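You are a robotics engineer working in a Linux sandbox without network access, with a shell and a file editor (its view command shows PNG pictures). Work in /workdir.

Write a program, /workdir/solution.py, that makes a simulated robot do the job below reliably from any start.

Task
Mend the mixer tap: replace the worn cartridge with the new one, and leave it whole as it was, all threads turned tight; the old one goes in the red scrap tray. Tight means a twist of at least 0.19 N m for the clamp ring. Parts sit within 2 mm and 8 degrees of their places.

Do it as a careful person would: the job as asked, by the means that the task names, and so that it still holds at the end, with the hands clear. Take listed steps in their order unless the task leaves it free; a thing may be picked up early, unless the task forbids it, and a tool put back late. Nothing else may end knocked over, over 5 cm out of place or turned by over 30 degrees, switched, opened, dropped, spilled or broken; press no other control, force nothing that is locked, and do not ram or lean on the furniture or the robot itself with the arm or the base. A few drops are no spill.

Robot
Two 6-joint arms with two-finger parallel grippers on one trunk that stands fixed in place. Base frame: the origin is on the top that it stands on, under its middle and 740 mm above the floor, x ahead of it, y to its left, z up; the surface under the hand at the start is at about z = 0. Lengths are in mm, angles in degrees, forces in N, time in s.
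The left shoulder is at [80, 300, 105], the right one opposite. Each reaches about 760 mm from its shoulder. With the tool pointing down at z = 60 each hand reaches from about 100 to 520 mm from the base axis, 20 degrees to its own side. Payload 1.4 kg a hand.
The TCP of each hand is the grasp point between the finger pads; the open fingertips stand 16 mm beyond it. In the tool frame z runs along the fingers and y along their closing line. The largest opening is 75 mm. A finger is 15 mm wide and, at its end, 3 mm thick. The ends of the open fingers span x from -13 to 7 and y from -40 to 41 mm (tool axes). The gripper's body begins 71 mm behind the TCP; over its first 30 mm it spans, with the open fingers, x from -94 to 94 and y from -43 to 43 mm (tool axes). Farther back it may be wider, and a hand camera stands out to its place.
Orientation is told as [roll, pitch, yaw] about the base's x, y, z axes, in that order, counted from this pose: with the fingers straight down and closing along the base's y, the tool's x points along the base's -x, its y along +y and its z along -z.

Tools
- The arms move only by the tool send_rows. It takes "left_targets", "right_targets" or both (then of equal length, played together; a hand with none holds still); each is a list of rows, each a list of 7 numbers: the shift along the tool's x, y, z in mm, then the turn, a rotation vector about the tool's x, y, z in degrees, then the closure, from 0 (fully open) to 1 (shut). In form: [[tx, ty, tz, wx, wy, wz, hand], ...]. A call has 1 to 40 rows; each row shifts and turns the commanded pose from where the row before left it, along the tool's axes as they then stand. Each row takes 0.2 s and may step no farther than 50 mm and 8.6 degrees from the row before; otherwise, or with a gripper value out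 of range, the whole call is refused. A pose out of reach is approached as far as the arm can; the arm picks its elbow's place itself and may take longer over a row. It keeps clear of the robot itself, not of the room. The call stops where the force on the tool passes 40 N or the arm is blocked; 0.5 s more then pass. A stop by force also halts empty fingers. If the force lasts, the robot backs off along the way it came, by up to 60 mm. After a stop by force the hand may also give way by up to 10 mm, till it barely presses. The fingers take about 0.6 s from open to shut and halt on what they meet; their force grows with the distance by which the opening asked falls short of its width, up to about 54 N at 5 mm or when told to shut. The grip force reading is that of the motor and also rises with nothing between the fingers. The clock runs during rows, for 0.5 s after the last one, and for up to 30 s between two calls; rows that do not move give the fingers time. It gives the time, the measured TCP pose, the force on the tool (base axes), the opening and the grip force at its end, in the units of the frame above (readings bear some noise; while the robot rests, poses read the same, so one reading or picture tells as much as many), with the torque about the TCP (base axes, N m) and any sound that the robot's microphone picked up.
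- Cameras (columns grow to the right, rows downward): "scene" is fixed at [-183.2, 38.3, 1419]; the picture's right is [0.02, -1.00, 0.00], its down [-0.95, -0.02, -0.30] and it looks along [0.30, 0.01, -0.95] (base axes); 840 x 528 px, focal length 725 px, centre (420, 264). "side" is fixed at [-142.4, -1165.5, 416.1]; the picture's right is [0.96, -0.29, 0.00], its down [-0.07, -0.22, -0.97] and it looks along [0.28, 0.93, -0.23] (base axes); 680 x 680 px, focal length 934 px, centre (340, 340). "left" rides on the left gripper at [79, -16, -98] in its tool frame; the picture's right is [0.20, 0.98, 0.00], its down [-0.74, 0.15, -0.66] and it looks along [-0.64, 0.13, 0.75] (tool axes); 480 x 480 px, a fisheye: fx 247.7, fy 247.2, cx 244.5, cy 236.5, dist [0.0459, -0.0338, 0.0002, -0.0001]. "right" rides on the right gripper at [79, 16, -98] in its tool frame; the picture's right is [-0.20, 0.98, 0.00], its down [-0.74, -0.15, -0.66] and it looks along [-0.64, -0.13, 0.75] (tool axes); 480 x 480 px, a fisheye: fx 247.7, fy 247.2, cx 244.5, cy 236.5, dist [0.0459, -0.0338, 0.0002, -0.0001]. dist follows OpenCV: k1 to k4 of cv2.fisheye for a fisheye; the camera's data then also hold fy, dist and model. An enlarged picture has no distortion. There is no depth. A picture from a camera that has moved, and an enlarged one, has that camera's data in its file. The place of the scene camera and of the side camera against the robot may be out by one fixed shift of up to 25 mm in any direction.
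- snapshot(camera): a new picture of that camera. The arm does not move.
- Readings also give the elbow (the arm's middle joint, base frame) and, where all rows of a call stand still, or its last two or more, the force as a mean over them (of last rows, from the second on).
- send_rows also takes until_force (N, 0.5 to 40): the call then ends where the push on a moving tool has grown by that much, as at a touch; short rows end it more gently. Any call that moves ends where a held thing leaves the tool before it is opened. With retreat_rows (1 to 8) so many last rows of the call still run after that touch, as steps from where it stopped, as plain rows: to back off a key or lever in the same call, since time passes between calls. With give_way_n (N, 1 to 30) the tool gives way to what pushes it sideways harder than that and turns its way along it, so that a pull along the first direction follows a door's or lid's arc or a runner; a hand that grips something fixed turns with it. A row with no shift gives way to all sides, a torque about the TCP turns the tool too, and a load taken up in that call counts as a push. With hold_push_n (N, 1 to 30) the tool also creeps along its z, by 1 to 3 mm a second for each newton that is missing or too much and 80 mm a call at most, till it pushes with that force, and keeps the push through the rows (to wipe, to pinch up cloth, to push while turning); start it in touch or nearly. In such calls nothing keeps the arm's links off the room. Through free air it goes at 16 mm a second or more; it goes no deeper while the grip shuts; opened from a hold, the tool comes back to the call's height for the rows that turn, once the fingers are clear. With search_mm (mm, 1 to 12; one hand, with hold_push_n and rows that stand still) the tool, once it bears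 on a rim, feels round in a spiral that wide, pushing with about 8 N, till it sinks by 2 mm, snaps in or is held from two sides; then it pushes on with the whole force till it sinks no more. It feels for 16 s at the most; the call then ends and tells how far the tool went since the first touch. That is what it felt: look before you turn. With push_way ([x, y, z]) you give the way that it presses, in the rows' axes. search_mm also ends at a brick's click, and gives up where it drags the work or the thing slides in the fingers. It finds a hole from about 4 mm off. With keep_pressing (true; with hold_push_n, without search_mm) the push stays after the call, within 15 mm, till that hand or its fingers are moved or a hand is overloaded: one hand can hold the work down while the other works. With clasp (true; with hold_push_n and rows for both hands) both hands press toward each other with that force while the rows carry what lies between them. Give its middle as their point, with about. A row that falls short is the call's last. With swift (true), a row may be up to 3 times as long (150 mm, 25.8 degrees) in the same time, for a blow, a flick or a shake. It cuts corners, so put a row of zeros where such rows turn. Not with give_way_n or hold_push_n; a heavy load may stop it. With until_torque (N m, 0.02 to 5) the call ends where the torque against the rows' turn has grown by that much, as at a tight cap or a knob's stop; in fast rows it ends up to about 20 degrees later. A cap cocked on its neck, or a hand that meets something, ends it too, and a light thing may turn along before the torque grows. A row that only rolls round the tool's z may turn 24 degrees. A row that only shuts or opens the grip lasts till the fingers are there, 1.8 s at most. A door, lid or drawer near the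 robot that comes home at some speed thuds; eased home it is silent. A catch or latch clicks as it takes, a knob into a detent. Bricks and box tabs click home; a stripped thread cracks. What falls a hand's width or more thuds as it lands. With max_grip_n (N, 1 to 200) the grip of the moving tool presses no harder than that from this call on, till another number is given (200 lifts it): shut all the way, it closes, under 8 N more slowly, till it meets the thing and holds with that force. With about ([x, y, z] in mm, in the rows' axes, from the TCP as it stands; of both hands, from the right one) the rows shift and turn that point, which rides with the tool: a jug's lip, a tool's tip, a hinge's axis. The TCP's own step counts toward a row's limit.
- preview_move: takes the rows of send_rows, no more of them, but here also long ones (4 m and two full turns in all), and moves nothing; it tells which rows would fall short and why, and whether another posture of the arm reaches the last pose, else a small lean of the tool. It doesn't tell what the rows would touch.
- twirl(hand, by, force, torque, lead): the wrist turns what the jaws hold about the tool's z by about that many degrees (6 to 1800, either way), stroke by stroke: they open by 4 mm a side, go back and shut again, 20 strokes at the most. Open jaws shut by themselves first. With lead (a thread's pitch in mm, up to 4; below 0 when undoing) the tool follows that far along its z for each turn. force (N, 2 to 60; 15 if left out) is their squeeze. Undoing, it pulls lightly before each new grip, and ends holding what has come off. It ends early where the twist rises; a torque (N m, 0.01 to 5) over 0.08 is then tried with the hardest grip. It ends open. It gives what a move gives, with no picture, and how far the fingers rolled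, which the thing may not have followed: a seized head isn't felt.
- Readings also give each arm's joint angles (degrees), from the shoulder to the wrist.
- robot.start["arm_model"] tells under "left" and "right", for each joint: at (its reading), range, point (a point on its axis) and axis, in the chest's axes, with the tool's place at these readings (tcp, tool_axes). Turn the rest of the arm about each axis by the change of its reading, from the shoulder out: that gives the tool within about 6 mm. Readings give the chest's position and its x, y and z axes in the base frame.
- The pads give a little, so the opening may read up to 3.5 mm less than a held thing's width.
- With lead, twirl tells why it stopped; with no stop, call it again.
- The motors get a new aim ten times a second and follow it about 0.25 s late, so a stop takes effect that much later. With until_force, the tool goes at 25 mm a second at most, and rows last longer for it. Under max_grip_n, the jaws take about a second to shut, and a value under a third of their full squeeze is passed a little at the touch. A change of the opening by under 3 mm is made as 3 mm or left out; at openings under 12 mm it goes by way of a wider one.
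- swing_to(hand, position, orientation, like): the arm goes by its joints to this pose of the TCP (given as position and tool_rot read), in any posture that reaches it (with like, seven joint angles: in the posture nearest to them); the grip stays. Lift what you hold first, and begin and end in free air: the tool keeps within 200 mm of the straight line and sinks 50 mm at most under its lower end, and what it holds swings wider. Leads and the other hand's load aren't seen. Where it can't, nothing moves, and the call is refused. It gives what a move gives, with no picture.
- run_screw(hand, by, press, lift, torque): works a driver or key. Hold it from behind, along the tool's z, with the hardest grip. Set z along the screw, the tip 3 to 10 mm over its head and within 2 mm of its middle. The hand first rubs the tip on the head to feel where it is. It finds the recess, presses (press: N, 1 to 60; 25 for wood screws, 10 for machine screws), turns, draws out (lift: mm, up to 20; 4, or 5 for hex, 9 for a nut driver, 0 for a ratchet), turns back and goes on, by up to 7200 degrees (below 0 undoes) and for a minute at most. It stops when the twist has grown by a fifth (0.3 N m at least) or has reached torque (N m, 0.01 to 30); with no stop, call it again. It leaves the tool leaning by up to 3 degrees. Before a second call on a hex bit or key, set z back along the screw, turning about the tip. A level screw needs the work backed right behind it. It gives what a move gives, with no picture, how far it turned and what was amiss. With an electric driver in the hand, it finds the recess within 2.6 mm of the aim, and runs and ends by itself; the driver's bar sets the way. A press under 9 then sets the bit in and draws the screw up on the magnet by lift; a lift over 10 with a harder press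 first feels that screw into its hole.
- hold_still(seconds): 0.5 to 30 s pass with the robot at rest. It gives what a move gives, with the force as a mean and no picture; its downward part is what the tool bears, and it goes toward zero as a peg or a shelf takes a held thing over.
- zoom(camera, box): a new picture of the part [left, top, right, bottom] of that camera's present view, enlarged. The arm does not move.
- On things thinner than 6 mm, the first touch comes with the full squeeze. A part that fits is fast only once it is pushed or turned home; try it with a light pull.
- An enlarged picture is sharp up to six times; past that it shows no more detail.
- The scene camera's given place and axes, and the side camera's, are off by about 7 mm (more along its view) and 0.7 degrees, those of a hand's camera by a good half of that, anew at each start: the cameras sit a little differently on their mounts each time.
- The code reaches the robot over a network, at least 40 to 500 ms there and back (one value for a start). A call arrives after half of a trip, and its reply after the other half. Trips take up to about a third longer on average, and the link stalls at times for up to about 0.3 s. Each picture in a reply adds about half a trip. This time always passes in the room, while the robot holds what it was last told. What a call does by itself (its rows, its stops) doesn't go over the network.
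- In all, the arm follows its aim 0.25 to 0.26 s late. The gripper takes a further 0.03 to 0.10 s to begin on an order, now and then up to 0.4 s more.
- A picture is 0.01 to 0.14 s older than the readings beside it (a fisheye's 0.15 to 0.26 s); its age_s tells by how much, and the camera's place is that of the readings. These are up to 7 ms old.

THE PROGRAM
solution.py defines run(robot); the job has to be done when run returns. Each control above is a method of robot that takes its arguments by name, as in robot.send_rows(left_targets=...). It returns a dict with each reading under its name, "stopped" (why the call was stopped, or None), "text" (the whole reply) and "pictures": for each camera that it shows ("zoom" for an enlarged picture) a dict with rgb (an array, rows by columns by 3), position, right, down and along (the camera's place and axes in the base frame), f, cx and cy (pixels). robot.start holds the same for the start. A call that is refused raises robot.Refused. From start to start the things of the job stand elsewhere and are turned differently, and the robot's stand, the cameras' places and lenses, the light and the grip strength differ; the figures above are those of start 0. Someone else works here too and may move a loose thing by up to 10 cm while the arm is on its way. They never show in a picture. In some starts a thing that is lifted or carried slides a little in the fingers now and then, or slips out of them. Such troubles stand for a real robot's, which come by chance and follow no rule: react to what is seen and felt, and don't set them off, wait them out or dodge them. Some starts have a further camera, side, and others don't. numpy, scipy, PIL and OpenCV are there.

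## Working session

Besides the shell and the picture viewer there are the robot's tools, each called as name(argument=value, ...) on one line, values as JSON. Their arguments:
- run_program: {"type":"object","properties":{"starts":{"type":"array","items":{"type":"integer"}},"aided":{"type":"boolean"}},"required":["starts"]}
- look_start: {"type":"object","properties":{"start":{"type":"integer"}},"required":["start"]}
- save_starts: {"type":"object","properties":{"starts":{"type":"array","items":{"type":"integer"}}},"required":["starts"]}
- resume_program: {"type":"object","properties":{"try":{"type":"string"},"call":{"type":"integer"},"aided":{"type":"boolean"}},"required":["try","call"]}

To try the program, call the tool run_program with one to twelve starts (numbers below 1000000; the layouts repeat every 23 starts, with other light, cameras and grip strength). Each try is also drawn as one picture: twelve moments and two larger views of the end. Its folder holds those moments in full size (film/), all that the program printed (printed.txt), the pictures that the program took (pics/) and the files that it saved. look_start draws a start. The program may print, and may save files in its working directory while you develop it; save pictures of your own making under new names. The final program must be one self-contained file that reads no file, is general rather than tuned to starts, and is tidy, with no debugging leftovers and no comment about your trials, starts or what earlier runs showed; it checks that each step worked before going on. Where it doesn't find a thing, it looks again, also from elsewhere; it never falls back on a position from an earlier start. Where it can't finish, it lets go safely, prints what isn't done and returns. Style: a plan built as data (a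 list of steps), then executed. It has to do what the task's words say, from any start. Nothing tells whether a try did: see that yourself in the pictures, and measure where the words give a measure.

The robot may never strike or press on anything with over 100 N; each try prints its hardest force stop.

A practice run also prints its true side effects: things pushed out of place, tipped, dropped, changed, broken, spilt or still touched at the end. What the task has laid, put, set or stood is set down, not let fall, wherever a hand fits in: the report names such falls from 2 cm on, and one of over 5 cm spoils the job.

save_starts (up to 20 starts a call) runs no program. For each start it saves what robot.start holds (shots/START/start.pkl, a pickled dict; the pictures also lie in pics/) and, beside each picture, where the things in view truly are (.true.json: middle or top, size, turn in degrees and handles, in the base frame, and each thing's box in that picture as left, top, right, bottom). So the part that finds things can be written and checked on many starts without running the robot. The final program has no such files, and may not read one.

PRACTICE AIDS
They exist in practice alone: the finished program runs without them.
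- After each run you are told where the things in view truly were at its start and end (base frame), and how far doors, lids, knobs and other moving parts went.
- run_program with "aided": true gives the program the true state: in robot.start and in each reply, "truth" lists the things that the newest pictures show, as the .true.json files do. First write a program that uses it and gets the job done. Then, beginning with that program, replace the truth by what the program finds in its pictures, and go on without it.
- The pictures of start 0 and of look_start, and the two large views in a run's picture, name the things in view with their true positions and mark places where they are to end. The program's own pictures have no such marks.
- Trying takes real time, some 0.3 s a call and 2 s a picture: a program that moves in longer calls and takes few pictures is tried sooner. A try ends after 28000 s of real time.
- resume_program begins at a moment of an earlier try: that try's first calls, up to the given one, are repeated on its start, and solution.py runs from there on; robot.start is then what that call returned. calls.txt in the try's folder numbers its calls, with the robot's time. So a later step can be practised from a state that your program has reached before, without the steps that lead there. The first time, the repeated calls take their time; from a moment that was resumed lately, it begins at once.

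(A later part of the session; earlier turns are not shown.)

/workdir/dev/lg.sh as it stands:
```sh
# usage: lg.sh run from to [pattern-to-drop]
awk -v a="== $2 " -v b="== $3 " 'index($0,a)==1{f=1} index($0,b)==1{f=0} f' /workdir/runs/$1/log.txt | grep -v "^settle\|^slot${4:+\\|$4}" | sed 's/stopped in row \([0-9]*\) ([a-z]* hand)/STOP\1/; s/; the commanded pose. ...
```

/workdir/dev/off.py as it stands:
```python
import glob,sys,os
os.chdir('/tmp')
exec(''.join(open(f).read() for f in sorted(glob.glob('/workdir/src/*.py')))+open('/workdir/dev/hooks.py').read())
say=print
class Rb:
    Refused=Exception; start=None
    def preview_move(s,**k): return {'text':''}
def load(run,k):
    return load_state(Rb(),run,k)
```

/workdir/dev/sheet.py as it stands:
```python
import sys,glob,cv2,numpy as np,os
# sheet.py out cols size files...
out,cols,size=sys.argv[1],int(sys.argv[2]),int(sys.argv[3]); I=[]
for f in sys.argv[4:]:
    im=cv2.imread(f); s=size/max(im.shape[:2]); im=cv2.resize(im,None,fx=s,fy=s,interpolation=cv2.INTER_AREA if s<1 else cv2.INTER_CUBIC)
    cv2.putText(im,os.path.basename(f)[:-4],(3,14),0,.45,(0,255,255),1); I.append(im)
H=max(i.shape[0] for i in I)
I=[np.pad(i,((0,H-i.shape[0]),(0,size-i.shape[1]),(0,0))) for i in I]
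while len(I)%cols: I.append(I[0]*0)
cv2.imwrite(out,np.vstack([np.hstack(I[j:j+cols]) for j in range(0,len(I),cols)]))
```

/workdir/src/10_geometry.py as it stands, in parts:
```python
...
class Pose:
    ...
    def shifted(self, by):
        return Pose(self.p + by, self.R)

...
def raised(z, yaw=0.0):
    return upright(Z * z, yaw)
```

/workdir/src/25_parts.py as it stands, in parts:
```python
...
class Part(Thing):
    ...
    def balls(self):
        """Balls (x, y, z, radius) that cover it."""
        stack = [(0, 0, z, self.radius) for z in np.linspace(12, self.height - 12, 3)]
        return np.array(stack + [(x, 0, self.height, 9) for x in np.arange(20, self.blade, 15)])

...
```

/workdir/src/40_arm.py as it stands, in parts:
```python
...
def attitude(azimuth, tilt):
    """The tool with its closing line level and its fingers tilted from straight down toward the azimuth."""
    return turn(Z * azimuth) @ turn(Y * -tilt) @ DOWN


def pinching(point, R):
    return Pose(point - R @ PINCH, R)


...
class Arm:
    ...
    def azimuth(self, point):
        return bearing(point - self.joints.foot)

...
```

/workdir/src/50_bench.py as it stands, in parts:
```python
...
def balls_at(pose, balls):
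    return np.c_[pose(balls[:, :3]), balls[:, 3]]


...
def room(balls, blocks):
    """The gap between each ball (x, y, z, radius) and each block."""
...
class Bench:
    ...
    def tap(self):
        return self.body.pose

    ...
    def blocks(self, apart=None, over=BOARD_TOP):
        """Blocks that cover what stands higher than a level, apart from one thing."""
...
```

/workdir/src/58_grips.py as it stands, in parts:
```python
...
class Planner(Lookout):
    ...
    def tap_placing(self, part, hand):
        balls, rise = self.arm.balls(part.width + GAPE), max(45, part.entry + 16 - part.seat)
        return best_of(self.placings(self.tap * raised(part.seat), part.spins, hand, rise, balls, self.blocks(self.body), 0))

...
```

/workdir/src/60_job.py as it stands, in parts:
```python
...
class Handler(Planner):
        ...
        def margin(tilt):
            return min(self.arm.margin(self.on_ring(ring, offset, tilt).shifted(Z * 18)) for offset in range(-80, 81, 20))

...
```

```bash
cd /workdir && sh dev/lg.sh 029_start19 12 99 "^travel" | head -70
```

```text
== 12 put the lever on call 526 real 1420 cpu 102
grip lever ease 13.9 tilt 20 off -2
 #155 lever on table 0.91 n 431 moved [-0.8 0.5 0.1 -0.1 -0. -0.5]
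 #156 lever on table 0.84 n 431 moved [0.7 1.3 -1.1 0.6 0.2 0.1]
gripped [223.3 14.8 29.4] F [-1.1 -1.2 -0.1] T [0.05, 0.02, 0.01] w 28.8 60.1 
lifted [221.3 11.9 47.2] F [0.2 0.2 -2. ] T [0.01, 0.03, -0.01] w 28.8 60.2 
 TRUE 540 tap lever [212. -15. 42. -20. 2.]
 #157 lever in hand 0.85 n 244 moved [-0.6 -1. 0.9 -0.1 0.2 0.4]
 TRUE 543 tap lever [205. -44. 37. -34. 1.]
 #158 lever in hand 0.89 n 240 moved [-0. -0. 0. -0. -0. 0.]
 call 545 send_rows STOP8: the force on the tool changed by as much as was asked
down 1.9 [222.2 -16.4 29.1] F [1.8 0.3 0.8] T [-0.01, 0.03, 0.0] w 28.8 59.5 STOP8: the force on the tool changed by as much as was asked
 TRUE 549 tap lever [208. -40. 23. -35. 0.]
 #159 lever on table 0.91 n 429 moved [0.3 0.3 -0.7 -0.1 0.5 0.1]
grip lever ease 13.9 tilt 20 off 3
 #160 lever on table 0.91 n 431 moved [-0.3 -0.5 0.4 -0.1 0.1 -0.4]
 #161 lever on table 0.82 n 435 moved [-1.2 0.4 -0.2 -0.3 0.2 0.4]
gripped [222.9 -18.7 30.4] F [-1. -0.3 0.1] T [0.03, -0.05, -0.04] w 29.0 60.0 
lifted [220.5 -21.8 50.1] F [0.1 0.6 -2.2] T [0.03, -0.05, 0.01] w 29.0 59.7 
 TRUE 563 tap lever [206. -44. 43. -35. 2.]
 #162 lever in hand 0.79 n 240 moved [0.3 0.5 -0.2 0.3 0.2 0.6]
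 TRUE 566 tap lever [204. -153. 44. -37. 2.]
 #163 lever in hand 0.81 n 240 moved [0.1 0.1 -0. 0.1 -0.1 -0.1]
 call 568 send_rows STOP3: the force on the tool changed by as much as was asked
down 14.3 [214.9 -134.2 43.3] F [-0.4 -0.2 -0.8] T [0.02, 0.04, 0.05] w 29.0 59.9 STOP3: the force on the tool changed by as much as was asked
 call 569 send_rows STOP8: the force on the tool changed by as much as was asked
down 10.0 [212.7 -133.3 39. ] F [0.4 -0.2 -0.6] T [-0.01, 0.03, -0.02] w 29.0 59.5 STOP8: the force on the tool changed by as much as was asked
TROUBLE 12_0 the lever did not come down on its spot call 569
trouble [212.7 -133.3 39. ] F [0.4 -0.2 -0.6] T [-0.01, 0.03, -0.02] w 29.0 59.5 STOP8: the force on the tool changed by as much as was asked
 TRUE 572 tap lever [198. -153. 90. -37. 3.]
 #164 lever in hand 0.81 n 243 moved [-0.1 -0.2 0.1 -0.5 0.4 0. ]
 TRUE 575 tap lever [211. -37. 33. -37. 2.]
 #165 lever in hand 0.77 n 241 moved [0.1 0.1 -0.1 0.4 -0.4 0.1]
 call 577 send_rows STOP7: the force on the tool changed by as much as was asked
down 1.7 [223.6 -7.2 30.9] F [-1.3 -1.2 -0.9] T [0.01, -0.05, 0.02] w 29.0 59.3 STOP7: the force on the tool changed by as much as was asked
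 TRUE 581 tap lever [208. -28. 23. -37. 0.]
 #166 lever on table 0.91 n 434 moved [-0.1 -0.1 0.5 0.4 0.7 -1. ]
grip lever ease 14.0 tilt 20 off -0
 #167 lever on table 0.91 n 429 moved [0.9 -1. -0.5 0.1 0.1 -0.3]
 #168 lever on table 0.85 n 435 moved [-0.6 0.4 -0.3 -0.2 0.2 0.3]
gripped [224.8 -7. 30.2] F [-0.4 -0.7 -0.1] T [0.05, 0.02, 0.0] w 29.0 60.1 
lifted [223.7 -9.4 50.3] F [0.5 0. -1.3] T [0.04, -0.04, -0.02] w 29.0 59.3 
 TRUE 596 tap lever [207. -31. 43. -38. 1.]
 #169 lever in hand 0.78 n 236 moved [0.4 0.4 0.3 0.3 0.1 0. ]
 #170 lever in hand 0.78 n 239 moved [-0.1 -0.1 0.1 -0. 0.1 0. ]
 call 601 send_rows STOP8: the force on the tool changed by as much as was asked
down 1.8 [221.5 -4.3 30.1] F [0.2 0.7 -0.2] T [-0.01, 0.05, 0.0] w 29.0 59.7 STOP8: the force on the tool changed by as much as was asked
 TRUE 605 tap lever [206. -26. 23. -37. 0.]
 #171 lever on table 0.89 n 430 moved [0.1 -0.3 0.2 -0.1 0.4 -0.9]
grip lever ease 14.0 tilt 20 off -1
 #172 lever on table 0.87 n 431 moved [0.6 -0.5 -0.1 -0.2 0.1 -0.3]
 #173 lever on table 0.82 n 436 moved [0.4 -0.2 -0.4 -0.2 0.1 0.2]
gripped [222.4 -5.7 29.3] F [-0.8 -0.1 -0.2] T [0.01, -0.01, -0.02] w 28.8 60.1 
lifted [221.6 -8.3 48.1] F [0.4 1.2 -2.5] T [0.06, -0.03, -0.06] w 28.8 59.9 
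 TRUE 621 tap lever [205. -29. 43. -39. 1.]
 #174 lever in hand 0.78 n 236 moved [0.2 0.1 0.5 0.5 -0. -0.6]
 #175 lever in hand 0.75 n 237 moved [-0.1 -0.1 0.1 -0.1 0.1 0. ]
 call 626 send_rows STOP7: the force on the tool changed by as much as was asked
down 1.9 [221.5 -5.3 29.1] F [-0.5 -0.1 -0.1] T [0.0, 0.03, -0.02] w 28.8 60.7 STOP7: the force on the tool changed by as much as was asked
 TRUE 630 tap lever [206. -26. 23. -38. 0.]
 #176 lever on table 0.90 n 431 moved [0.4 -0.5 0.3 0. 0.4 -0.9]
grip lever ease 13.9 tilt 20 off -1
 #177 lever on table 0.91 n 432 moved [0.1 0.1 -0.3 -0.1 0. -0.1]
 #178 lever on table 0.84 n 437 moved [0.1 -0.2 -0.3 -0.2 0.1 0.2]
gripped [223.8 -5.6 29. ] F [0.1 0.4 0.8] T [-0.06, 0.0, -0.01] w 28.8 60.0 
lifted [222.1 -8.7 49.1] F [0.3 0.7 -1.6] T [0.05, 0.0, 0.01] w 28.8 59.2 
 TRUE 646 tap lever [204. -30. 43. -39. 1.]
 #179 lever in hand 0.74 n 235 moved [-0.1 -0.2 0.2 0.5 -0.1 -0.5]
 #180 lever in hand 0.76 n 235 moved [-0. -0. 0. 0.1 0.2 -0. ]
 call 651 send_rows STOP7: the force on the tool changed by as much as was asked
```

```bash
cd /workdir && for s in 1 16 3; do echo "--- $s"; grep -n "^== \|TRUE [0-9]* mixer tap body" runs/029_start$s/log.txt | sed 's/  */ /g' | cut -c1-90; done
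```

```text
--- 1
1:== 0 find the tap call 0 real 0 cpu 1
2: TRUE 1 mixer tap body [ 288. -99. 58. -113. 0.]
9:== 1 calibrate the arm at the tap call 2 real 61 cpu 20
24:== 2 find the board, the tray and the new cartridge call 18 real 99 cpu 23
41:== 3 take the lever off call 43 real 154 cpu 36
66:== 4 take the dome cover off call 70 real 223 cpu 38
94:== 5 unscrew the clamp ring call 100 real 309 cpu 41
145: TRUE 178 mixer tap body [ 290. -103. 58. -111. 0.]
155:== 6 take the clamp ring off call 188 real 642 cpu 50
181:== 7 put the worn cartridge in the scrap tray call 217 real 708 cpu 53
197: TRUE 235 mixer tap body [ 277. -118. 58. -113. 0.]
211:== 8 put the new cartridge in call 247 real 786 cpu 57
276:== 9 set the clamp ring on call 307 real 946 cpu 65
321:== 10 tighten the clamp ring call 349 real 1073 cpu 71
394:== 11 put the dome cover on call 446 real 1397 cpu 80
448:== 12 put the lever on call 494 real 1545 cpu 90
488:== 13 move the hand clear call 533 real 1666 cpu 95
491:== 99 done call 535 real 1676 cpu 95
--- 16
1:== 0 find the tap call 0 real 0 cpu 1
2: TRUE 1 mixer tap body [302. -81. 58. -21. 0.]
9:== 1 calibrate the arm at the tap call 2 real 43 cpu 15
24:== 2 find the board, the tray and the new cartridge call 18 real 75 cpu 18
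38:== 3 take the lever off call 35 real 113 cpu 29
65:== 4 take the dome cover off call 62 real 167 cpu 32
91:== 5 unscrew the clamp ring call 90 real 230 cpu 36
163:== 6 take the clamp ring off call 198 real 614 cpu 77
188:== 7 put the worn cartridge in the scrap tray call 226 real 664 cpu 80
204: TRUE 244 mixer tap body [294. -91. 58. -21. 0.]
220:== 8 put the new cartridge in call 257 real 733 cpu 83
277:== 9 set the clamp ring on call 310 real 844 cpu 91
325:== 10 tighten the clamp ring call 353 real 944 cpu 98
398:== 11 put the dome cover on call 450 real 1239 cpu 113
454:== 12 put the lever on call 500 real 1369 cpu 124
499:== 13 move the hand clear call 542 real 1474 cpu 131
502:== 99 done call 544 real 1482 cpu 131
--- 3
1:== 0 find the tap call 0 real 0 cpu 1
2: TRUE 1 mixer tap body [ 234. -146. 58. -60. 0.]
9:== 1 calibrate the arm at the tap call 2 real 57 cpu 18
24:== 2 find the board, the tray and the new cartridge call 18 real 91 cpu 21
39:== 3 take the lever off call 38 real 135 cpu 32
84:== 4 take the dome cover off call 68 real 211 cpu 44
110:== 5 unscrew the clamp ring call 96 real 285 cpu 47
166:== 6 take the clamp ring off call 182 real 591 cpu 58
191:== 7 put the worn cartridge in the scrap tray call 210 real 641 cpu 60
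208: TRUE 229 mixer tap body [ 228. -152. 58. -60. 0.]
222:== 8 put the new cartridge in call 241 real 708 cpu 63
277:== 9 set the clamp ring on call 290 real 811 cpu 70
318:== 10 tighten the clamp ring call 328 real 897 cpu 75
385:== 11 put the dome cover on call 419 real 1205 cpu 88
442:== 12 put the lever on call 470 real 1338 cpu 99
531:== 13 move the hand clear call 560 real 1577 cpu 121
534:== 99 done call 562 real 1588 cpu 121
```

```bash
cd /workdir && sh dev/lg.sh 029_start1 7 8 | head -32; echo; sh dev/lg.sh 029_start16 5 6 | grep -B6 -A16 TROUBLE | cut -c1-130
```

```text
== 7 put the worn cartridge in the scrap tray call 217 real 708 cpu 53
grip worn cartridge ease 11.6 tilt 28 off 32
travel [316.3 -117.3 180.3] 27 level 180 spare 3
 #62 tap 0.84 n 905 moved [-0.3 -0.1 0.1 0.1 -0. 0.3]
 #63 worn cartridge on tap 0.86 n 561 moved [-0.1 0.6 0.9 3.5 0.6 -2. ]
 #64 tap 0.80 n 831 moved [0.4 -0.8 0.2 -0. -0.1 -0.2]
 #65 worn cartridge on tap 0.89 n 570 moved [-0. 0.1 0. -0. 0.1 0.1]
gripped [314.8 -119.9 148.4] F [0.9 0.3 -0.4] T [-0.03, -0.06, 0.1] w 8.3 50.0 
steer [0.6 -0.5 79.5] [0.3 -0.5 -0. ] lag 9 [315.6 -119.8 149. ] F [-2.5 1.5 -7.7] T [0.06, -0.16, 0.02] w 8.1 49.8 
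steer [0.8 -0.1 80.3] [0.7 -1.3 -0. ] lag 18 [316.1 -119.7 149.9] F [0.8 2.7 -12. ] T [0.13, -0.14, 0.05] w 8.1 50.0 
steer [2.8 6.8 81.4] [2.1 -2.2 0.2] lag 26 [312.6 -123.8 151.2] F [0.2 0.7 -17. ] T [0.1, -0.1, 0.04] w 8.1 50.2 
steer [2.6 7.2 82.1] [2.1 -2.1 0.3] lag 35 [312.5 -124.3 151.9] F [3.6 2.8 -14.8] T [0.09, -0.09, 0.0] w 8.1 50.3 
steer [7.9 17.9 88.6] [2.3 -2.6 0.6] lag 39 [304.2 -132. 158.5] F [3.1 2.7 -16.5] T [0.08, -0.11, 0.01] w 8.1 50.0 
steer [2.7 7.5 134.3] [-3.5 4.5 0. ] lag 5 [305.2 -130.5 202.4] F [-1.5 -0.1 -0.1] T [-0.04, 0.02, -0.06] w 8.1 50.4 
lifted [305.2 -130.5 202.4] F [-1.5 -0.1 -0.1] T [-0.04, 0.02, -0.06] w 8.1 50.4 
 TRUE 235 mixer tap body [277. -118. 58. -113. 0.]
 TRUE 235 worn cartridge [308. -122. 172. -112. 8.]
 #66 worn cartridge in hand 0.91 n 558 moved [0.4 0.7 -0.2 -0.5 0.1 -0.1]
travel [327.3 -272.7 129.5] 17 level 0 spare 3
 TRUE 237 worn cartridge [333. -271. 97. -173. 1.]
 #67 scrap tray on table 0.78 n 249 moved [-1.8 -0.4 -4.2 -0.6 0.1 -0.9]
travel [325.6 -272.3 115.3] 3 level 0 spare 21
 TRUE 240 worn cartridge [332. -274. 84. -175. 0.]
 #68 worn cartridge in hand 0.94 n 561 moved [-0.1 0. 0.1 -0. -0.1 0. ]
 call 242 send_rows STOP8: the force on the tool changed by as much as was asked
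down 3.5 [329.5 -271.8 73.5] F [-1.6 -0.4 -1.9] T [0.01, -0.05, 0.03] w 8.1 50.6 STOP8: the force on the tool changed by as much as was asked
 TRUE 246 worn cartridge [339. -273. 42. -175. 0.]
 #69 worn cartridge on table 0.90 n 865 moved [0.5 -0.7 -0.2 -0. 1.2 -2.1]

 TRUE 149 clamp ring [313. -55. 115. -131. 0.]
 #44 tap 0.76 n 726 moved [-0.2 -0.3 -0. -0. 0. -0. ]
 #45 clamp ring on tap 0.77 n 487 moved [-0.1 -0.1 -0.1 0.3 0.1 -0. ]
on ring tilt 4 [311.1 -51.4 126.1] F [0.4 1. 0.3] T [-0.04, 0.03, 0.03] w 42.8 51.9 
undone z 94.32 rise 2.1 [316.6 -59.2 128.2] F [-0.5 0.6 -1.9] T [0.34, -0.76, -0.03] w 42.8 52.1 
 #46 tap 0.50 n 733 moved [0.3 -0.2 0.1 0.3 -0.3 -0.3]
TROUBLE 5_0 the tap is not where it was call 158
trouble [311.7 -48.9 127.4] F [2.3 2.3 0.7] T [0.06, -0.03, 0.03] w 65.7 0.1 
 #47 hunt tap merit 0.65 lean 0 0.38 n 668 moved [3.1 8.8 -31.1 0.5 -1.1 3.1]
 #48 hunt tap merit 0.64 lean 0 0.37 n 664 moved [3.1 8.7 -33.8 0.2 -1. -2.8]
 #49 hunt tap merit 0.64 lean 0 0.38 n 653 moved [0.7 10.6 -34.1 1. 0.2 -4.5]
 #50 hunt tap merit 0.63 lean 0 0.36 n 690 moved [1.5 5.2 -21.5 -0.2 -0.7 -3.2]
travel [273.2 -89. 310. ] 23 level 0 spare 93
travel [86.1 -599. 310. ] 26 level 0 spare 126
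 #51 hunt tap merit 0.86 lean 0 0.83 n 693 moved [-3.6 -4.2 18.9 -0.5 -0.1 0.2]
located tap table [315.4 -54.6 83. ] yaw -112 lean 0
travel [310.3 -59.6 184. ] 29 level 0 spare 3
 #52 tap 0.78 n 680 moved [-1.1 0.7 0. 0.2 -0. 1.8]
 #53 clamp ring on tap 0.81 n 495 moved [-0. -0. -0.1 -0.1 0.1 0. ]
 #54 tap 0.73 n 699 moved [0.6 -0.1 -1. -0.5 0.3 -0.4]
 #55 clamp ring on tap 0.72 n 482 moved [0. -0.1 0. 0.2 -0.2 0. ]
on ring tilt 12 [310.4 -50.7 125.1] F [-0.4 -0.2 -0.3] T [-0.04, 0.06, -0.02] w 42.8 51.7 
undone z 95.02 rise 1.3 [316.8 -60. 126.5] F [-4.4 -3.1 -6.9] T [0.17, -0.42, -0.04] w 42.8 52.0 
```

```bash
cd /workdir && sh dev/lg.sh 029_start0 12 99 "^travel\|^steer\|^lifted" | cut -c1-125 | head -120
```

```text
== 12 put the lever on call 508 real 1540 cpu 78
grip lever ease 13.2 tilt 20 off 14
 #152 lever on table 0.90 n 430 moved [-0.1 -0.4 -0.1 0.1 0.1 0.2]
 #153 lever on table 0.86 n 429 moved [0.5 0. -0.5 0.1 -0. -0.3]
gripped [228.5 21.5 29.3] F [0.4 -0.7 -0.2] T [-0.01, -0.05, 0.0] w 28.8 54.0 
 TRUE 522 tap lever [210. 0. 41. -30. 2.]
 #154 lever in hand 0.80 n 241 moved [-0. -0.7 0.6 -0.1 0.1 1.1]
 call 523 send_rows STOP8: the held thing left the tool
TROUBLE 12_0 STOP8: the held thing left the tool
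trouble [229.1 21.6 113.5] F [-0.9 -0.4 -1.9] T [0.03, -0.07, -0.01] w 0.0 30.2 STOP8: the held thing left the tool
 TRUE 529 tap lever [291. -21. 20. -168. 175.]
 #155 hunt lever merit 0.57 lean 90 0.47 n 135 moved [0.1 0.1 -1.6 0.6 -1.7 -0.3]
 #156 hunt lever merit 0.56 lean 90 0.41 n 186 moved [-0.2 -1.2 2.5 -0.6 -3.1 0.2]
 #157 hunt lever merit 0.56 lean 90 0.43 n 129 moved [0.1 2. -6.5 0.6 -5.4 6.1]
 #158 hunt lever merit 0.55 lean 90 0.35 n 166 moved [0.4 -0.1 2.2 -0.6 -0.8 -1.2]
 #159 hunt lever merit 0.54 lean 90 0.50 n 106 moved [-1.2 -4.7 0. -1.8 -1.9 0.7]
 #160 hunt lever merit 0.52 lean 90 0.39 n 178 moved [-0.5 -1.3 2.8 -0.1 -0.4 3.2]
 #161 hunt lever merit 0.52 lean 90 0.38 n 194 moved [-0.1 -1.7 1. -1.8 0.4 -3. ]
 #162 hunt lever merit 0.51 lean 90 0.47 n 151 moved [-0.7 2.6 -1.3 -1.1 -4.6 6.1]
changes [([282.0, -1.0], 29.8), ([127.0, -191.0], 26.1), ([354.0, -150.0], 16.9), ([310.0, -252.0], 18.0), ([343.0, -237.0], 
 #163 hunt lever merit 0.73 lean 176 0.73 n 129 moved [0.2 0.1 0.5 0.2 0.3 -4. ]
 #164 hunt lever merit 0.64 lean 176 0.68 n 132 moved [-1.1 -0.9 2.5 -0.9 -1.2 3.7]
 #165 hunt lever merit 0.62 lean 176 0.70 n 110 moved [0.2 0.1 1.4 -1.9 2.4 1.5]
 #166 hunt lever merit 0.62 lean 0 0.46 n 187 moved [-3.7 -4.1 6.7 -1. 1.3 1.2]
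 #167 hunt lever merit 0.61 lean 176 0.66 n 135 moved [0.2 0.3 1.6 -3.6 2.9 2.3]
 #168 hunt lever merit 0.60 lean 90 0.52 n 144 moved [3.4 1.6 -2.6 -4.7 0.9 1.8]
 #169 hunt lever merit 0.57 lean 90 0.48 n 150 moved [-0.8 -1.1 -6.1 -1.1 -4.1 -0.9]
 #170 hunt lever merit 0.57 lean 0 0.50 n 186 moved [-3. -3.9 5.5 -4.4 -1. -0.8]
 #171 hunt lever merit 0.74 lean 176 0.85 n 192 moved [0. -1.6 1.5 -0.3 -0.3 -5.5]
 #172 hunt lever merit 0.68 lean 176 0.68 n 165 moved [0.4 -1.3 1.3 -1.1 1.2 -3.2]
 #173 hunt lever merit 0.67 lean 176 0.64 n 195 moved [0.7 -1. 1.6 -3.6 2.4 1.6]
 #174 hunt lever merit 0.65 lean 176 0.65 n 188 moved [-0.4 -1.5 1.1 -0. -1.6 2.1]
 #175 hunt lever merit 0.64 lean 90 0.40 n 214 moved [-1.9 6.2 -9.2 1. -2. -0. ]
 #176 hunt lever merit 0.63 lean 176 0.63 n 196 moved [0.6 -0.3 1.1 -5.1 2.7 1.8]
 #177 hunt lever merit 0.61 lean 90 0.40 n 226 moved [-1.8 -1.8 4.1 3.1 -1.7 5.7]
 #178 hunt lever merit 0.60 lean 90 0.48 n 179 moved [0.4 -1.9 -7.6 0.5 -5.4 5.5]
located lever table [288.5 6.1 21.5] yaw -77 lean 175
clasp lever merit 47.4 w 30+22 lean 175 -> 95 hand 48 -> 37 of 129
 #179 lever on table 0.86 n 351 moved [0.5 1.9 0.5 0.3 -0.7 -0.5]
 #180 lever on table 0.75 n 369 moved [-1. 0.8 -0.2 -0.3 0.7 1.9]
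gripped [281.2 8.4 34.4] F [0. 0.2 2.9] T [-0.29, -0.06, -0.02] w 29.4 54.1 
 TRUE 553 tap lever [283. -29. 28. -168. 175.]
 #181 lever in hand 0.76 n 253 moved [1.6 0.1 -0.7 3.2 1.2 1.9]
 call 555 send_rows STOP9: the held thing left the tool
TROUBLE 12_1 STOP9: the held thing left the tool
trouble [275.7 4.5 133.3] F [-0.3 -0.4 -1.7] T [0.01, -0.07, 0.04] w 0.0 37.2 STOP9: the held thing left the tool
 TRUE 561 tap lever [288. -39. 20. -168. 175.]
 #182 hunt lever merit 0.66 lean 176 0.73 n 135 moved [0.9 0. 0.8 -0.1 0.3 -5. ]
 #183 hunt lever merit 0.65 lean 176 0.70 n 138 moved [0.4 -0.1 1.2 -0.1 -1.4 -1.5]
 #184 hunt lever merit 0.58 lean 90 0.48 n 180 moved [-3.8 -0.9 3.5 -2.2 3. 2.6]
 #185 hunt lever merit 0.57 lean 176 0.71 n 125 moved [-1.2 0.5 1.4 -3.6 3.3 5.4]
 #186 hunt lever merit 0.57 lean 0 0.45 n 190 moved [-1.9 -3.7 5.3 -4.5 -1.2 -4.6]
 #187 hunt lever merit 0.56 lean 176 0.75 n 112 moved [-1.5 0. 1.7 -2.2 2.5 1.6]
 #188 hunt lever merit 0.55 lean 0 0.47 n 195 moved [-1.9 -3.5 5.1 -4.3 -1. -4.1]
 #189 hunt lever merit 0.54 lean 0 0.46 n 193 moved [-1.7 -3.3 4.8 -4.1 -0.9 -2.1]
 #190 hunt lever merit 0.75 lean 176 0.87 n 167 moved [0.6 -0.8 1.4 -0.3 -0.3 -6.6]
 #191 hunt lever merit 0.68 lean 176 0.74 n 159 moved [0.2 -0.8 1.2 -0.2 -1.5 1.2]
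 #192 hunt lever merit 0.67 lean 176 0.75 n 148 moved [0.5 -0.7 1.2 -2. 2.2 1.4]
 #193 hunt lever merit 0.66 lean 90 0.41 n 172 moved [-0.1 -0.7 0.8 -0.3 -2.2 -5.1]
 #194 hunt lever merit 0.66 lean 176 0.74 n 146 moved [0.7 -0.4 1.3 -3.5 2.8 -1.1]
 #195 hunt lever merit 0.64 lean 90 0.38 n 157 moved [0.7 -2.4 1. 1.4 3.4 3.3]
 #196 hunt lever merit 0.63 lean 176 0.72 n 161 moved [-0.2 -0.5 1. -0.6 -3.3 0.9]
 #197 hunt lever merit 0.62 lean 90 0.54 n 156 moved [0.7 -3.8 -5. -0.5 -5.8 4.1]
located lever table [285.8 -12.6 21.4] yaw -79 lean 175
clasp lever merit 41.6 w 30+22 lean 175 -> 95 hand 48 -> 37 of 117
 #198 lever on table 0.82 n 355 moved [-0.1 2.5 0.1 -0.1 0.3 1.5]
 #199 lever on table 0.79 n 368 moved [-1.1 0.8 -0.1 -0. -0.3 0.8]
gripped [277.3 -8.7 33.9] F [0.5 0.4 3.5] T [-0.22, -0.13, 0.01] w 29.4 54.0 
 TRUE 579 tap lever [278. -48. 26. -169. 175.]
 #200 lever in hand 0.82 n 255 moved [0.1 -0.6 -0.4 2.5 -0.4 -5.9]
 TRUE 583 tap lever [263. 44. 28. 18. 102.]
 #201 lever in hand 0.79 n 252 moved [0. 0.1 0.9 0.1 4.1 -1.4]
 call 585 send_rows STOP9: the force on the tool changed by as much as was asked
down 2.8 [266. 29.9 33.5] F [-0.7 0.2 -0.1] T [0.07, -0.07, -0.02] w 28.8 50.0 STOP9: the force on the tool changed by as muc
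 TRUE 593 tap lever [270. 59. 20. 101. 90.]
 #202 hunt lever merit 0.71 lean 90 0.88 n 152 moved [-0.3 -1.7 1.9 -1.3 -0.2 5.4]
 #203 hunt lever merit 0.62 lean 25 0.59 n 191 moved [1.2 2.6 -4.9 -1.9 8. -0.4]
 #204 hunt lever merit 0.61 lean 90 0.57 n 183 moved [-2.5 -0.5 2.2 7.3 1.1 4.7]
 #205 hunt lever merit 0.58 lean 90 0.46 n 188 moved [-2.2 -3.2 2.5 2.4 0.9 -6.8]
 #206 hunt lever merit 0.58 lean 176 0.43 n 132 moved [0.1 0.1 0.6 -0.9 1.6 -0.3]
 #207 hunt lever merit 0.56 lean 25 0.45 n 183 moved [1.6 1.3 -4.5 -3.5 -1. 0.6]
 #208 hunt lever merit 0.56 lean 90 0.36 n 194 moved [-0.3 -0.8 2.2 0.5 0.2 1. ]
 #209 hunt lever merit 0.56 lean 90 0.39 n 188 moved [-0.2 -0.5 1.9 0.3 -4.5 0.3]
located lever table [277.4 33.4 24.9] yaw 101 lean 90
clasp lever merit 44.4 w 5+22 lean 90 -> 18 hand 0 -> 72 of 20
 #210 lever on table 0.89 n 373 moved [-1.1 0.8 1.4 0.9 -0.5 -0.1]
 #211 lever on table 0.78 n 377 moved [-0.1 1. -0.5 -2.1 -1.7 -0.3]
gripped [279.9 65.2 31.1] F [-0.1 -1.2 0.2] T [-0.03, 0.01, 0.02] w 5.4 54.0 
 TRUE 608 tap lever [271. 60. 45. 97. 90.]
 #212 lever in hand 0.84 n 189 moved [0.1 -0.7 0.5 1.5 0.6 -0. ]
 TRUE 612 tap lever [269. 39. 42. 180. 20.]
 #213 lever in hand 0.90 n 189 moved [-1.2 0. 0.3 0.6 0.3 2. ]
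down -1.1 [271.2 44.1 33.8] F [0.8 -0.1 3.1] T [-0.1, 0.0, 0.01] w 5.4 54.3 
 TRUE 620 tap lever [268. 36. 23. 171. 0.]
 #214 hunt lever merit 0.85 lean 0 0.90 n 202 moved [-0.1 -0.2 1.2 0.4 -0.1 0.9]
 #215 hunt lever merit 0.73 lean 0 0.68 n 193 moved [-0.1 -0.2 1.3 0.6 -0.4 0.6]
 #216 hunt lever merit 0.71 lean 25 0.69 n 207 moved [2. 4.3 -0.9 15.6 -5. 7.4]
 #217 hunt lever merit 0.69 lean 176 0.74 n 135 moved [2.4 2.8 -2. -3.1 0.6 -0.9]
 #218 hunt lever merit 0.68 lean 90 0.54 n 138 moved [1.6 1.9 -1. -1.2 -2.4 2.3]
 #219 hunt lever merit 0.67 lean 0 0.63 n 187 moved [-0. -0.1 1.1 0.6 -0.3 1.5]
 #220 hunt lever merit 0.66 lean 90 0.54 n 183 moved [-2.5 2.6 5.7 -4. 0.1 2.4]
 #221 hunt lever merit 0.65 lean 0 0.62 n 196 moved [-1.6 -2.3 2.9 -2.5 1.5 -12.4]
located lever table [267.9 10.3 22.2] yaw 81 lean 0
clasp lever merit 55.3 w 30+22 lean 0 -> 0 hand 0 -> 0 of 66
 #222 lever on table 0.87 n 439 moved [-1.7 1.3 1.1 -0. 0.1 0.4]
 #223 lever on table 0.88 n 471 moved [0.1 0.2 -0.6 -0.1 0.1 -0. ]
gripped [264.9 8. 32.2] F [0.6 -0.2 -0.3] T [0.03, 0.03, -0.02] w 29.1 54.1 
 TRUE 633 tap lever [267. 36. 41. 171. 2.]
 #224 lever in hand 0.77 n 354 moved [0.2 0.5 0.7 -0.6 0.2 -0.5]
 TRUE 637 tap lever [201. -171. 43. -115. 1.]
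 #225 lever in hand 0.75 n 353 moved [-0.1 -0. -0.1 -0.2 -0. 0.3]
 call 639 send_rows STOP8: the force on the tool changed by as much as was asked
down -0.4 [234.6 -182.5 29.4] F [1. 0.9 -1.3] T [0.0, 0.02, 0.01] w 29.1 54.0 STOP8: the force on the tool changed by as much
 TRUE 646 tap lever [202. -170. 23. -115. 0.]
 #226 hunt lever merit 0.78 lean 0 0.87 n 177 moved [0. 0.7 -2.3 -0.2 -0.6 3. ]
 #227 hunt lever merit 0.73 lean 25 0.86 n 176 moved [-1.6 5.1 -9.6 8.8 15.4 8.6]
 #228 hunt lever merit 0.68 lean 176 0.68 n 127 moved [1.8 1.4 -6.3 2.9 -2.8 1.5]
 #229 hunt lever merit 0.68 lean 0 0.67 n 188 moved [1.4 1. -2.8 0.4 -3.2 -0.6]
 #230 hunt lever merit 0.66 lean 0 0.67 n 175 moved [1.9 1.2 -4. 0.9 -3.1 -15.8]
 #231 hunt lever merit 0.64 lean 0 0.52 n 189 moved [0.4 0.8 -2.2 0.1 -1.6 -1.4]
```

```bash
cd /workdir && cat > dev/t23.py <<'EOF'
exec(open('/workdir/dev/off.py').read())
for run in ('029_start19','029_start0','029_start3'):
    j=load(run,12); p=j.parts['lever']; print(run,'tap',j.tap.p,j.tap.yaw,'az',j.arm.azimuth(j.tap.p),'offs',j.arm.offsets,j.arm.drift)
    for facing in (162,180,198):
        out=[]
        for tilt in (10,20,28,36):
            hand=pinching(Z*p.pinch,attitude(facing,tilt)); h=j.tap*raised(p.seat)*hand
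            out.append('%d: e%.0f m%.0f/%.0f room %.0f'%(tilt,j.tap_placing(p,hand)[0],j.arm.margin(h),j.arm.margin(h.shifted(Z*45)),room(balls_at(h,j.arm.balls(52)),j.blocks(j.body)).min()))
        print(facing,out)
EOF
python3 dev/t23.py; sh dev/lg.sh 029_start0 12 99 "^travel\|^steer\|^lifted\|hunt\|TRUE\|#" | cut -c1-110 | tail -32;  sh dev/lg.sh 029_start3 12 13 "hunt\|TRUE\|#" | cut -c1-120 | head -30
```

```text
029_start19 tap [ 352.1 -101.5    7.8] 21.17230789999111 az 34.14522142732816 offs [ 0.  -0.2  0.  -0.6  2.7 -0.7] [-2.4  8.  -2.4]
162 ['10: e-99 m-31/-31 room 163', '20: e-99 m-35/-35 room 162', '28: e-99 m-38/-50 room 162', '36: e-99 m-42/-90 room 161']
180 ['10: e-99 m-49/-49 room 159', '20: e-99 m-51/-51 room 159', '28: e-99 m-52/-90 room 159', '36: e-99 m-53/-90 room 160']
198 ['10: e-99 m-56/-56 room 156', '20: e-99 m-57/-57 room 156', '28: e-99 m-58/-90 room 156', '36: e-99 m-58/-90 room 156']
029_start0 tap [ 373.1 -107.2    7.7] 171.17178388914868 az 31.6278233752837 offs [-0.  -0.2 -0.5  6.4  1.6 -2.2] [ 24.3   6.6 -10.7]
162 ['10: e-1 m13/1 room 129', '20: e6 m19/8 room 130', '28: e10 m23/12 room 129', '36: e12 m27/16 room 128']
180 ['10: e2 m15/4 room 128', '20: e12 m25/14 room 127', '28: e13 m32/22 room 126', '36: e13 m40/29 room 125']
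198 ['10: e5 m17/5 room 126', '20: e13 m29/18 room 125', '28: e13 m38/28 room 125', '36: e13 m48/38 room 125']
029_start3 tap [ 254.6 -136.     7.6] -150.52583464691946 az 40.160811265681815 offs [-0.   0.1  0.2  1.6  0.6  1.3] [ 7.3  0.8 -2.3]
162 ['10: e5 m16/6 room 123', '20: e13 m24/14 room 110', '28: e13 m30/20 room 104', '36: e13 m36/26 room 100']
180 ['10: e7 m17/7 room 100', '20: e14 m26/16 room 82', '28: e14 m33/24 room 73', '36: e14 m41/31 room 67']
198 ['10: e7 m17/7 room 91', '20: e14 m26/16 room 71', '28: e14 m34/24 room 61', '36: e14 m41/32 room 54']
TROUBLE 12_1 STOP9: the held thing left the tool
trouble [275.7 4.5 133.3] F [-0.3 -0.4 -1.7] T [0.01, -0.07, 0.04] w 0.0 37.2 STOP9: the held thing left the t
located lever table [285.8 -12.6 21.4] yaw -79 lean 175
clasp lever merit 41.6 w 30+22 lean 175 -> 95 hand 48 -> 37 of 117
gripped [277.3 -8.7 33.9] F [0.5 0.4 3.5] T [-0.22, -0.13, 0.01] w 29.4 54.0 
 call 585 send_rows STOP9: the force on the tool changed by as much as was asked
down 2.8 [266. 29.9 33.5] F [-0.7 0.2 -0.1] T [0.07, -0.07, -0.02] w 28.8 50.0 STOP9: the force on the tool ch
located lever table [277.4 33.4 24.9] yaw 101 lean 90
clasp lever merit 44.4 w 5+22 lean 90 -> 18 hand 0 -> 72 of 20
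gripped [279.9 65.2 31.1] F [-0.1 -1.2 0.2] T [-0.03, 0.01, 0.02] w 5.4 54.0 
down -1.1 [271.2 44.1 33.8] F [0.8 -0.1 3.1] T [-0.1, 0.0, 0.01] w 5.4 54.3 
located lever table [267.9 10.3 22.2] yaw 81 lean 0
clasp lever merit 55.3 w 30+22 lean 0 -> 0 hand 0 -> 0 of 66
gripped [264.9 8. 32.2] F [0.6 -0.2 -0.3] T [0.03, 0.03, -0.02] w 29.1 54.1 
 call 639 send_rows STOP8: the force on the tool changed by as much as was asked
down -0.4 [234.6 -182.5 29.4] F [1. 0.9 -1.3] T [0.0, 0.02, 0.01] w 29.1 54.0 STOP8: the force on the tool cha
located lever table [229.4 -180.6 18.7] yaw 155 lean 1
grip lever ease 12.5 tilt 20 off -42
gripped [222.9 -179.2 26.6] F [-1.2 -1.1 0. ] T [-0.03, 0.02, -0.03] w 28.8 53.9 
 call 661 send_rows STOP16: the held thing left the tool
TROUBLE 12_2 STOP16: the held thing left the tool
trouble [263.5 -151.7 167.4] F [-2.1 -1.2 -1.2] T [0.02, -0.03, -0.05] w 0.0 39.8 STOP16: the held thing left 
changes [([342.0, -203.0], 27.2), ([127.0, -191.0], 26.1), ([354.0, -150.0], 16.2), ([347.0, 4.0], 2.9), ([224
located lever table [345.8 -197.7 19.8] yaw -165 lean 174
TROUBLE 12_3 the lever is out of reach call 773
trouble [357.4 -558.9 221.9] F [-0.1 1.1 -0.9] T [-0.05, -0.04, 0.01] w 74.7 0.0 
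TROUBLE 12_4 the lever is out of reach call 774
trouble [357. -558.2 220.6] F [0.8 -1. 0. ] T [-0.03, -0.01, 0.04] w 51.6 0.0 
TROUBLE 12_5 the lever is out of reach call 775
trouble [357. -558.2 220.6] F [0.9 -0.7 0. ] T [0.01, -0.02, 0.02] w 51.6 0.1 
TROUBLE 12_6 the lever is out of reach call 776
trouble [357. -558.1 220.6] F [0.2 -0.3 -0.3] T [-0.04, -0.03, 0.0] w 51.6 0.0 
== 12 put the lever on call 470 real 1338 cpu 99
clasp lever merit 47.4 w 5+22 lean 91 -> 18 hand 6 -> 74 of 21
travel [286.6 49.3 73.4] 22 level 90 spare 3
gripped [287.4 49.4 30.3] F [-0.5 0.4 1.2] T [-0.05, 0.04, -0.03] w 5.3 50.1 
lifted [286.4 47.2 48.6] F [0.2 -0.7 -1.7] T [0.05, -0.04, 0.01] w 5.3 49.8 
travel [261.5 45.2 54.7] 35 level 90 spare 3
down 1.3 [263.3 47.1 36. ] F [-0.7 0.5 3. ] T [-0.1, 0.06, -0.01] w 5.3 49.7 
TROUBLE 12_0 a pose is out of reach call 491
trouble [246.6 45.3 37.1] F [1.2 -2.7 2. ] T [-0.01, 0.04, -0.01] w 27.4 0.0 right hand out of reach, approached as far 
travel [239.5 -10.8 120. ] 25 level 0 spare 21
located lever table [261.9 32.4 27.7] yaw 71 lean 25
clasp lever merit 53.8 w 30+22 lean 25 -> 0 hand 0 -> 25 of 38
travel [259.3 29.3 77.6] 6 level 0 spare 5
gripped [258.9 30.8 38.5] F [-0.7 0. 1.7] T [-0.04, -0.01, 0.01] w 29.0 50.5 
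lifted [258.2 29.1 57.6] F [0. -0.4 -1.2] T [-0.01, -0.03, 0.0] w 29.0 49.8 
travel [191.7 5.4 49.4] 40 level 120 spare 2
 call 516 send_rows STOP7: the force on the tool changed by as much as was asked
down 2.1 [192.3 6.6 31.5] F [-0.9 0.5 -0.6] T [-0.03, -0.04, -0.06] w 29.0 50.0 STOP7: the force on the tool changed by 
travel [172.4 -22.8 120. ] 24 level 120 spare 12
located lever table [185.1 11.4 22.8] yaw 178 lean 1
grip lever ease 11.0 tilt 20 off -88
travel [178.4 13.9 77.2] 21 level 270 spare -35
gripped [179.3 14.2 31.6] F [-0.8 -1.8 1.1] T [0.04, -0.01, 0.0] w 28.7 50.2 
lifted [178.4 11.4 48.9] F [0.3 -0.3 -2. ] T [0.05, 0.02, -0.01] w 28.7 49.7 
travel [247.9 -137.5 178.4] 36 level 270 spare -1
align 144 [1.9 2.6 -2.8 0.5 -0.3 -0.3]
align 144 [0.1 0.8 0.6 0.4 -0.4 -0. ]
steer [0.3 -0.1 137.7] [0.4 -0.4 0. ] lag -0 [249.2 -137.3 166.3] F [0.9 0.6 0.6] T [-0.01, 0.03, -0.01] w 28.7 50.1 
steer [0.8 0.3 131.3] [0. -0. 0.] lag 0 [248.8 -138. 159.8] F [1.3 0.8 1.7] T [-0.03, 0.02, -0.01] w 28.7 49.1 
steer [1.4 -0.6 125.5] [0.1 -0.1 -0.1] lag 0 [247.9 -137.5 154. ] F [1. 1.8 1.6] T [-0.04, 0.01, -0.01] w 28.7 50.1 
```

```bash
cd /workdir && sh dev/lg.sh 029_start0 12 99 "^travel" | awk '/TROUBLE 12_2/{f=1} f' | grep -v "hunt.* 0\.[0-5][0-9] n" | cut -c1-130 | head -30; grep -n "TROUBLE 5_0" -B2 runs/029_start19/log.txt | cut -c1-120;  grep "TROUBLE 5_0" -A8 runs/029_start19/log.txt | cut -c1-120; grep "TROUBLE 9_0" -B4 -A12 runs/029_start0/log.txt | grep -v "hunt.* 0\.[0-5][0-9] n" | cut -c1-120
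```

```text
TROUBLE 12_2 STOP16: the held thing left the tool
trouble [263.5 -151.7 167.4] F [-2.1 -1.2 -1.2] T [0.02, -0.03, -0.05] w 0.0 39.8 STOP16: the held thing left the tool
 TRUE 667 tap lever [311. -202. 37. -77. 31.]
changes [([342.0, -203.0], 27.2), ([127.0, -191.0], 26.1), ([354.0, -150.0], 16.2), ([347.0, 4.0], 2.9), ([224.0, -684.0], 2.0)]
 #249 hunt lever merit 0.68 lean 90 0.62 n 152 moved [2.8 2.9 -2. 3.3 2.3 1.8]
 #250 hunt lever merit 0.67 lean 176 0.66 n 133 moved [-0.1 -0.4 -0.2 6.5 -0.9 2.4]
 #307 hunt lever merit 0.45 lean 90 0.60 n 119 moved [2.5 1.4 0.5 2.1 -12.4 -4.5]
 #363 hunt lever merit 0.55 lean 90 0.61 n 175 moved [0.5 -2.3 3. -3.3 -2. 4.7]
located lever table [345.8 -197.7 19.8] yaw -165 lean 174
TROUBLE 12_3 the lever is out of reach call 773
trouble [357.4 -558.9 221.9] F [-0.1 1.1 -0.9] T [-0.05, -0.04, 0.01] w 74.7 0.0 
TROUBLE 12_4 the lever is out of reach call 774
trouble [357. -558.2 220.6] F [0.8 -1. 0. ] T [-0.03, -0.01, 0.04] w 51.6 0.0 
TROUBLE 12_5 the lever is out of reach call 775
trouble [357. -558.2 220.6] F [0.9 -0.7 0. ] T [0.01, -0.02, 0.02] w 51.6 0.1 
TROUBLE 12_6 the lever is out of reach call 776
trouble [357. -558.1 220.6] F [0.2 -0.3 -0.3] T [-0.04, -0.03, 0.0] w 51.6 0.0 
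133-undone z 93.65 rise 2.3 | t 278.6 [ 356.3 -107.8  127.9] F [-2.7  0.3 -3.9] T [0.2, -0.7, -0.08] w 42.2 59.7 
134-  #48 tap 0.52 n 753 moved [-1.4 -1.4 -0.7 -0.3 -0.1  0.1]
135:TROUBLE 5_0 the tap is not where it was call 156
TROUBLE 5_0 the tap is not where it was call 156
trouble | t 286.7 [352.2 -99.8 126.7] F [3.6 2.1 2. ] T [0.0, 0.04, 0.0] w 65.2 0.0 
  #49 hunt tap merit 0.77 lean 0 0.78 n 708 moved [-5.9  3.9 21.1 -0.   0.3 -1.1]
located tap table [ 353.7 -103.3   83. ] yaw 23 lean 0
travel [ 347.7 -107.3  184. ] 18 level 0 spare 5
  #50 tap 0.86 n 758 moved [-0.6  1.4 -0.2  0.  -0.  -1.2]
  #51 clamp ring on tap 0.84 n 492 moved [ 0.2  0.  -0.2 -0.1  0.   0. ]
  #52 tap 0.74 n 769 moved [ 1.1 -1.5  0.1 -0.3  0.2 -0.1]
  #53 clamp ring on tap 0.81 n 495 moved [-0.1 -0.1  0.1  0.2  0.   0. ]
grip clamp ring ease 13.8 tilt 20 off 0
travel [315.   54.1  78.9] 30 level 180 spare 6
      TRUE 293 clamp ring [252.  81.  21. -62.   0.]
  #85 clamp ring on table 0.17 n 565 moved [ 2.7  0.2  3.1 -0.3  0.3  0.1]
TROUBLE 9_0 the clamp ring is not where it was call 294
trouble | t 594.2 [314.3  53.8  77. ] F [ 1.3  1.8 -0.5] T [-0.02, 0.0, 0.02] w 65.1 0.0 
travel [298.8  31.7 120. ] 10 level 0 spare 56
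travel [234.5 -56.  310. ] 20 level 0 spare 58
travel [  86.1 -598.9  310. ] 27 level 0 spare 87
changes [([247.0, 76.0], 30.0), ([200.0, 23.0], 20.4), ([127.0, -189.0], 26.8), ([354.0, -150.0], 17.9), ([201.0, -135.0
travel [231.5  45.  120. ] 43 level 180 spare 21
  #86 hunt clamp ring merit 0.84 lean 0 0.83 n 315 moved [-0.8 -0.9  2.6  0.4  0.1  0. ]
```

```bash
cd /workdir && python3 dev/sheet.py v/a.jpg 3 440 runs/029_start16/fit046.jpg runs/029_start19/fit048.jpg runs/029_start19/fit049.jpg runs/029_start0/fit250.jpg runs/029_start0/fit249.jpg runs/029_start0/change24*.jpg 2>&1 | tail -2; ls runs/029_start0/change*
```

```text
runs/029_start0/change085.jpg
runs/029_start0/change162.jpg
runs/029_start0/change244.jpg
```

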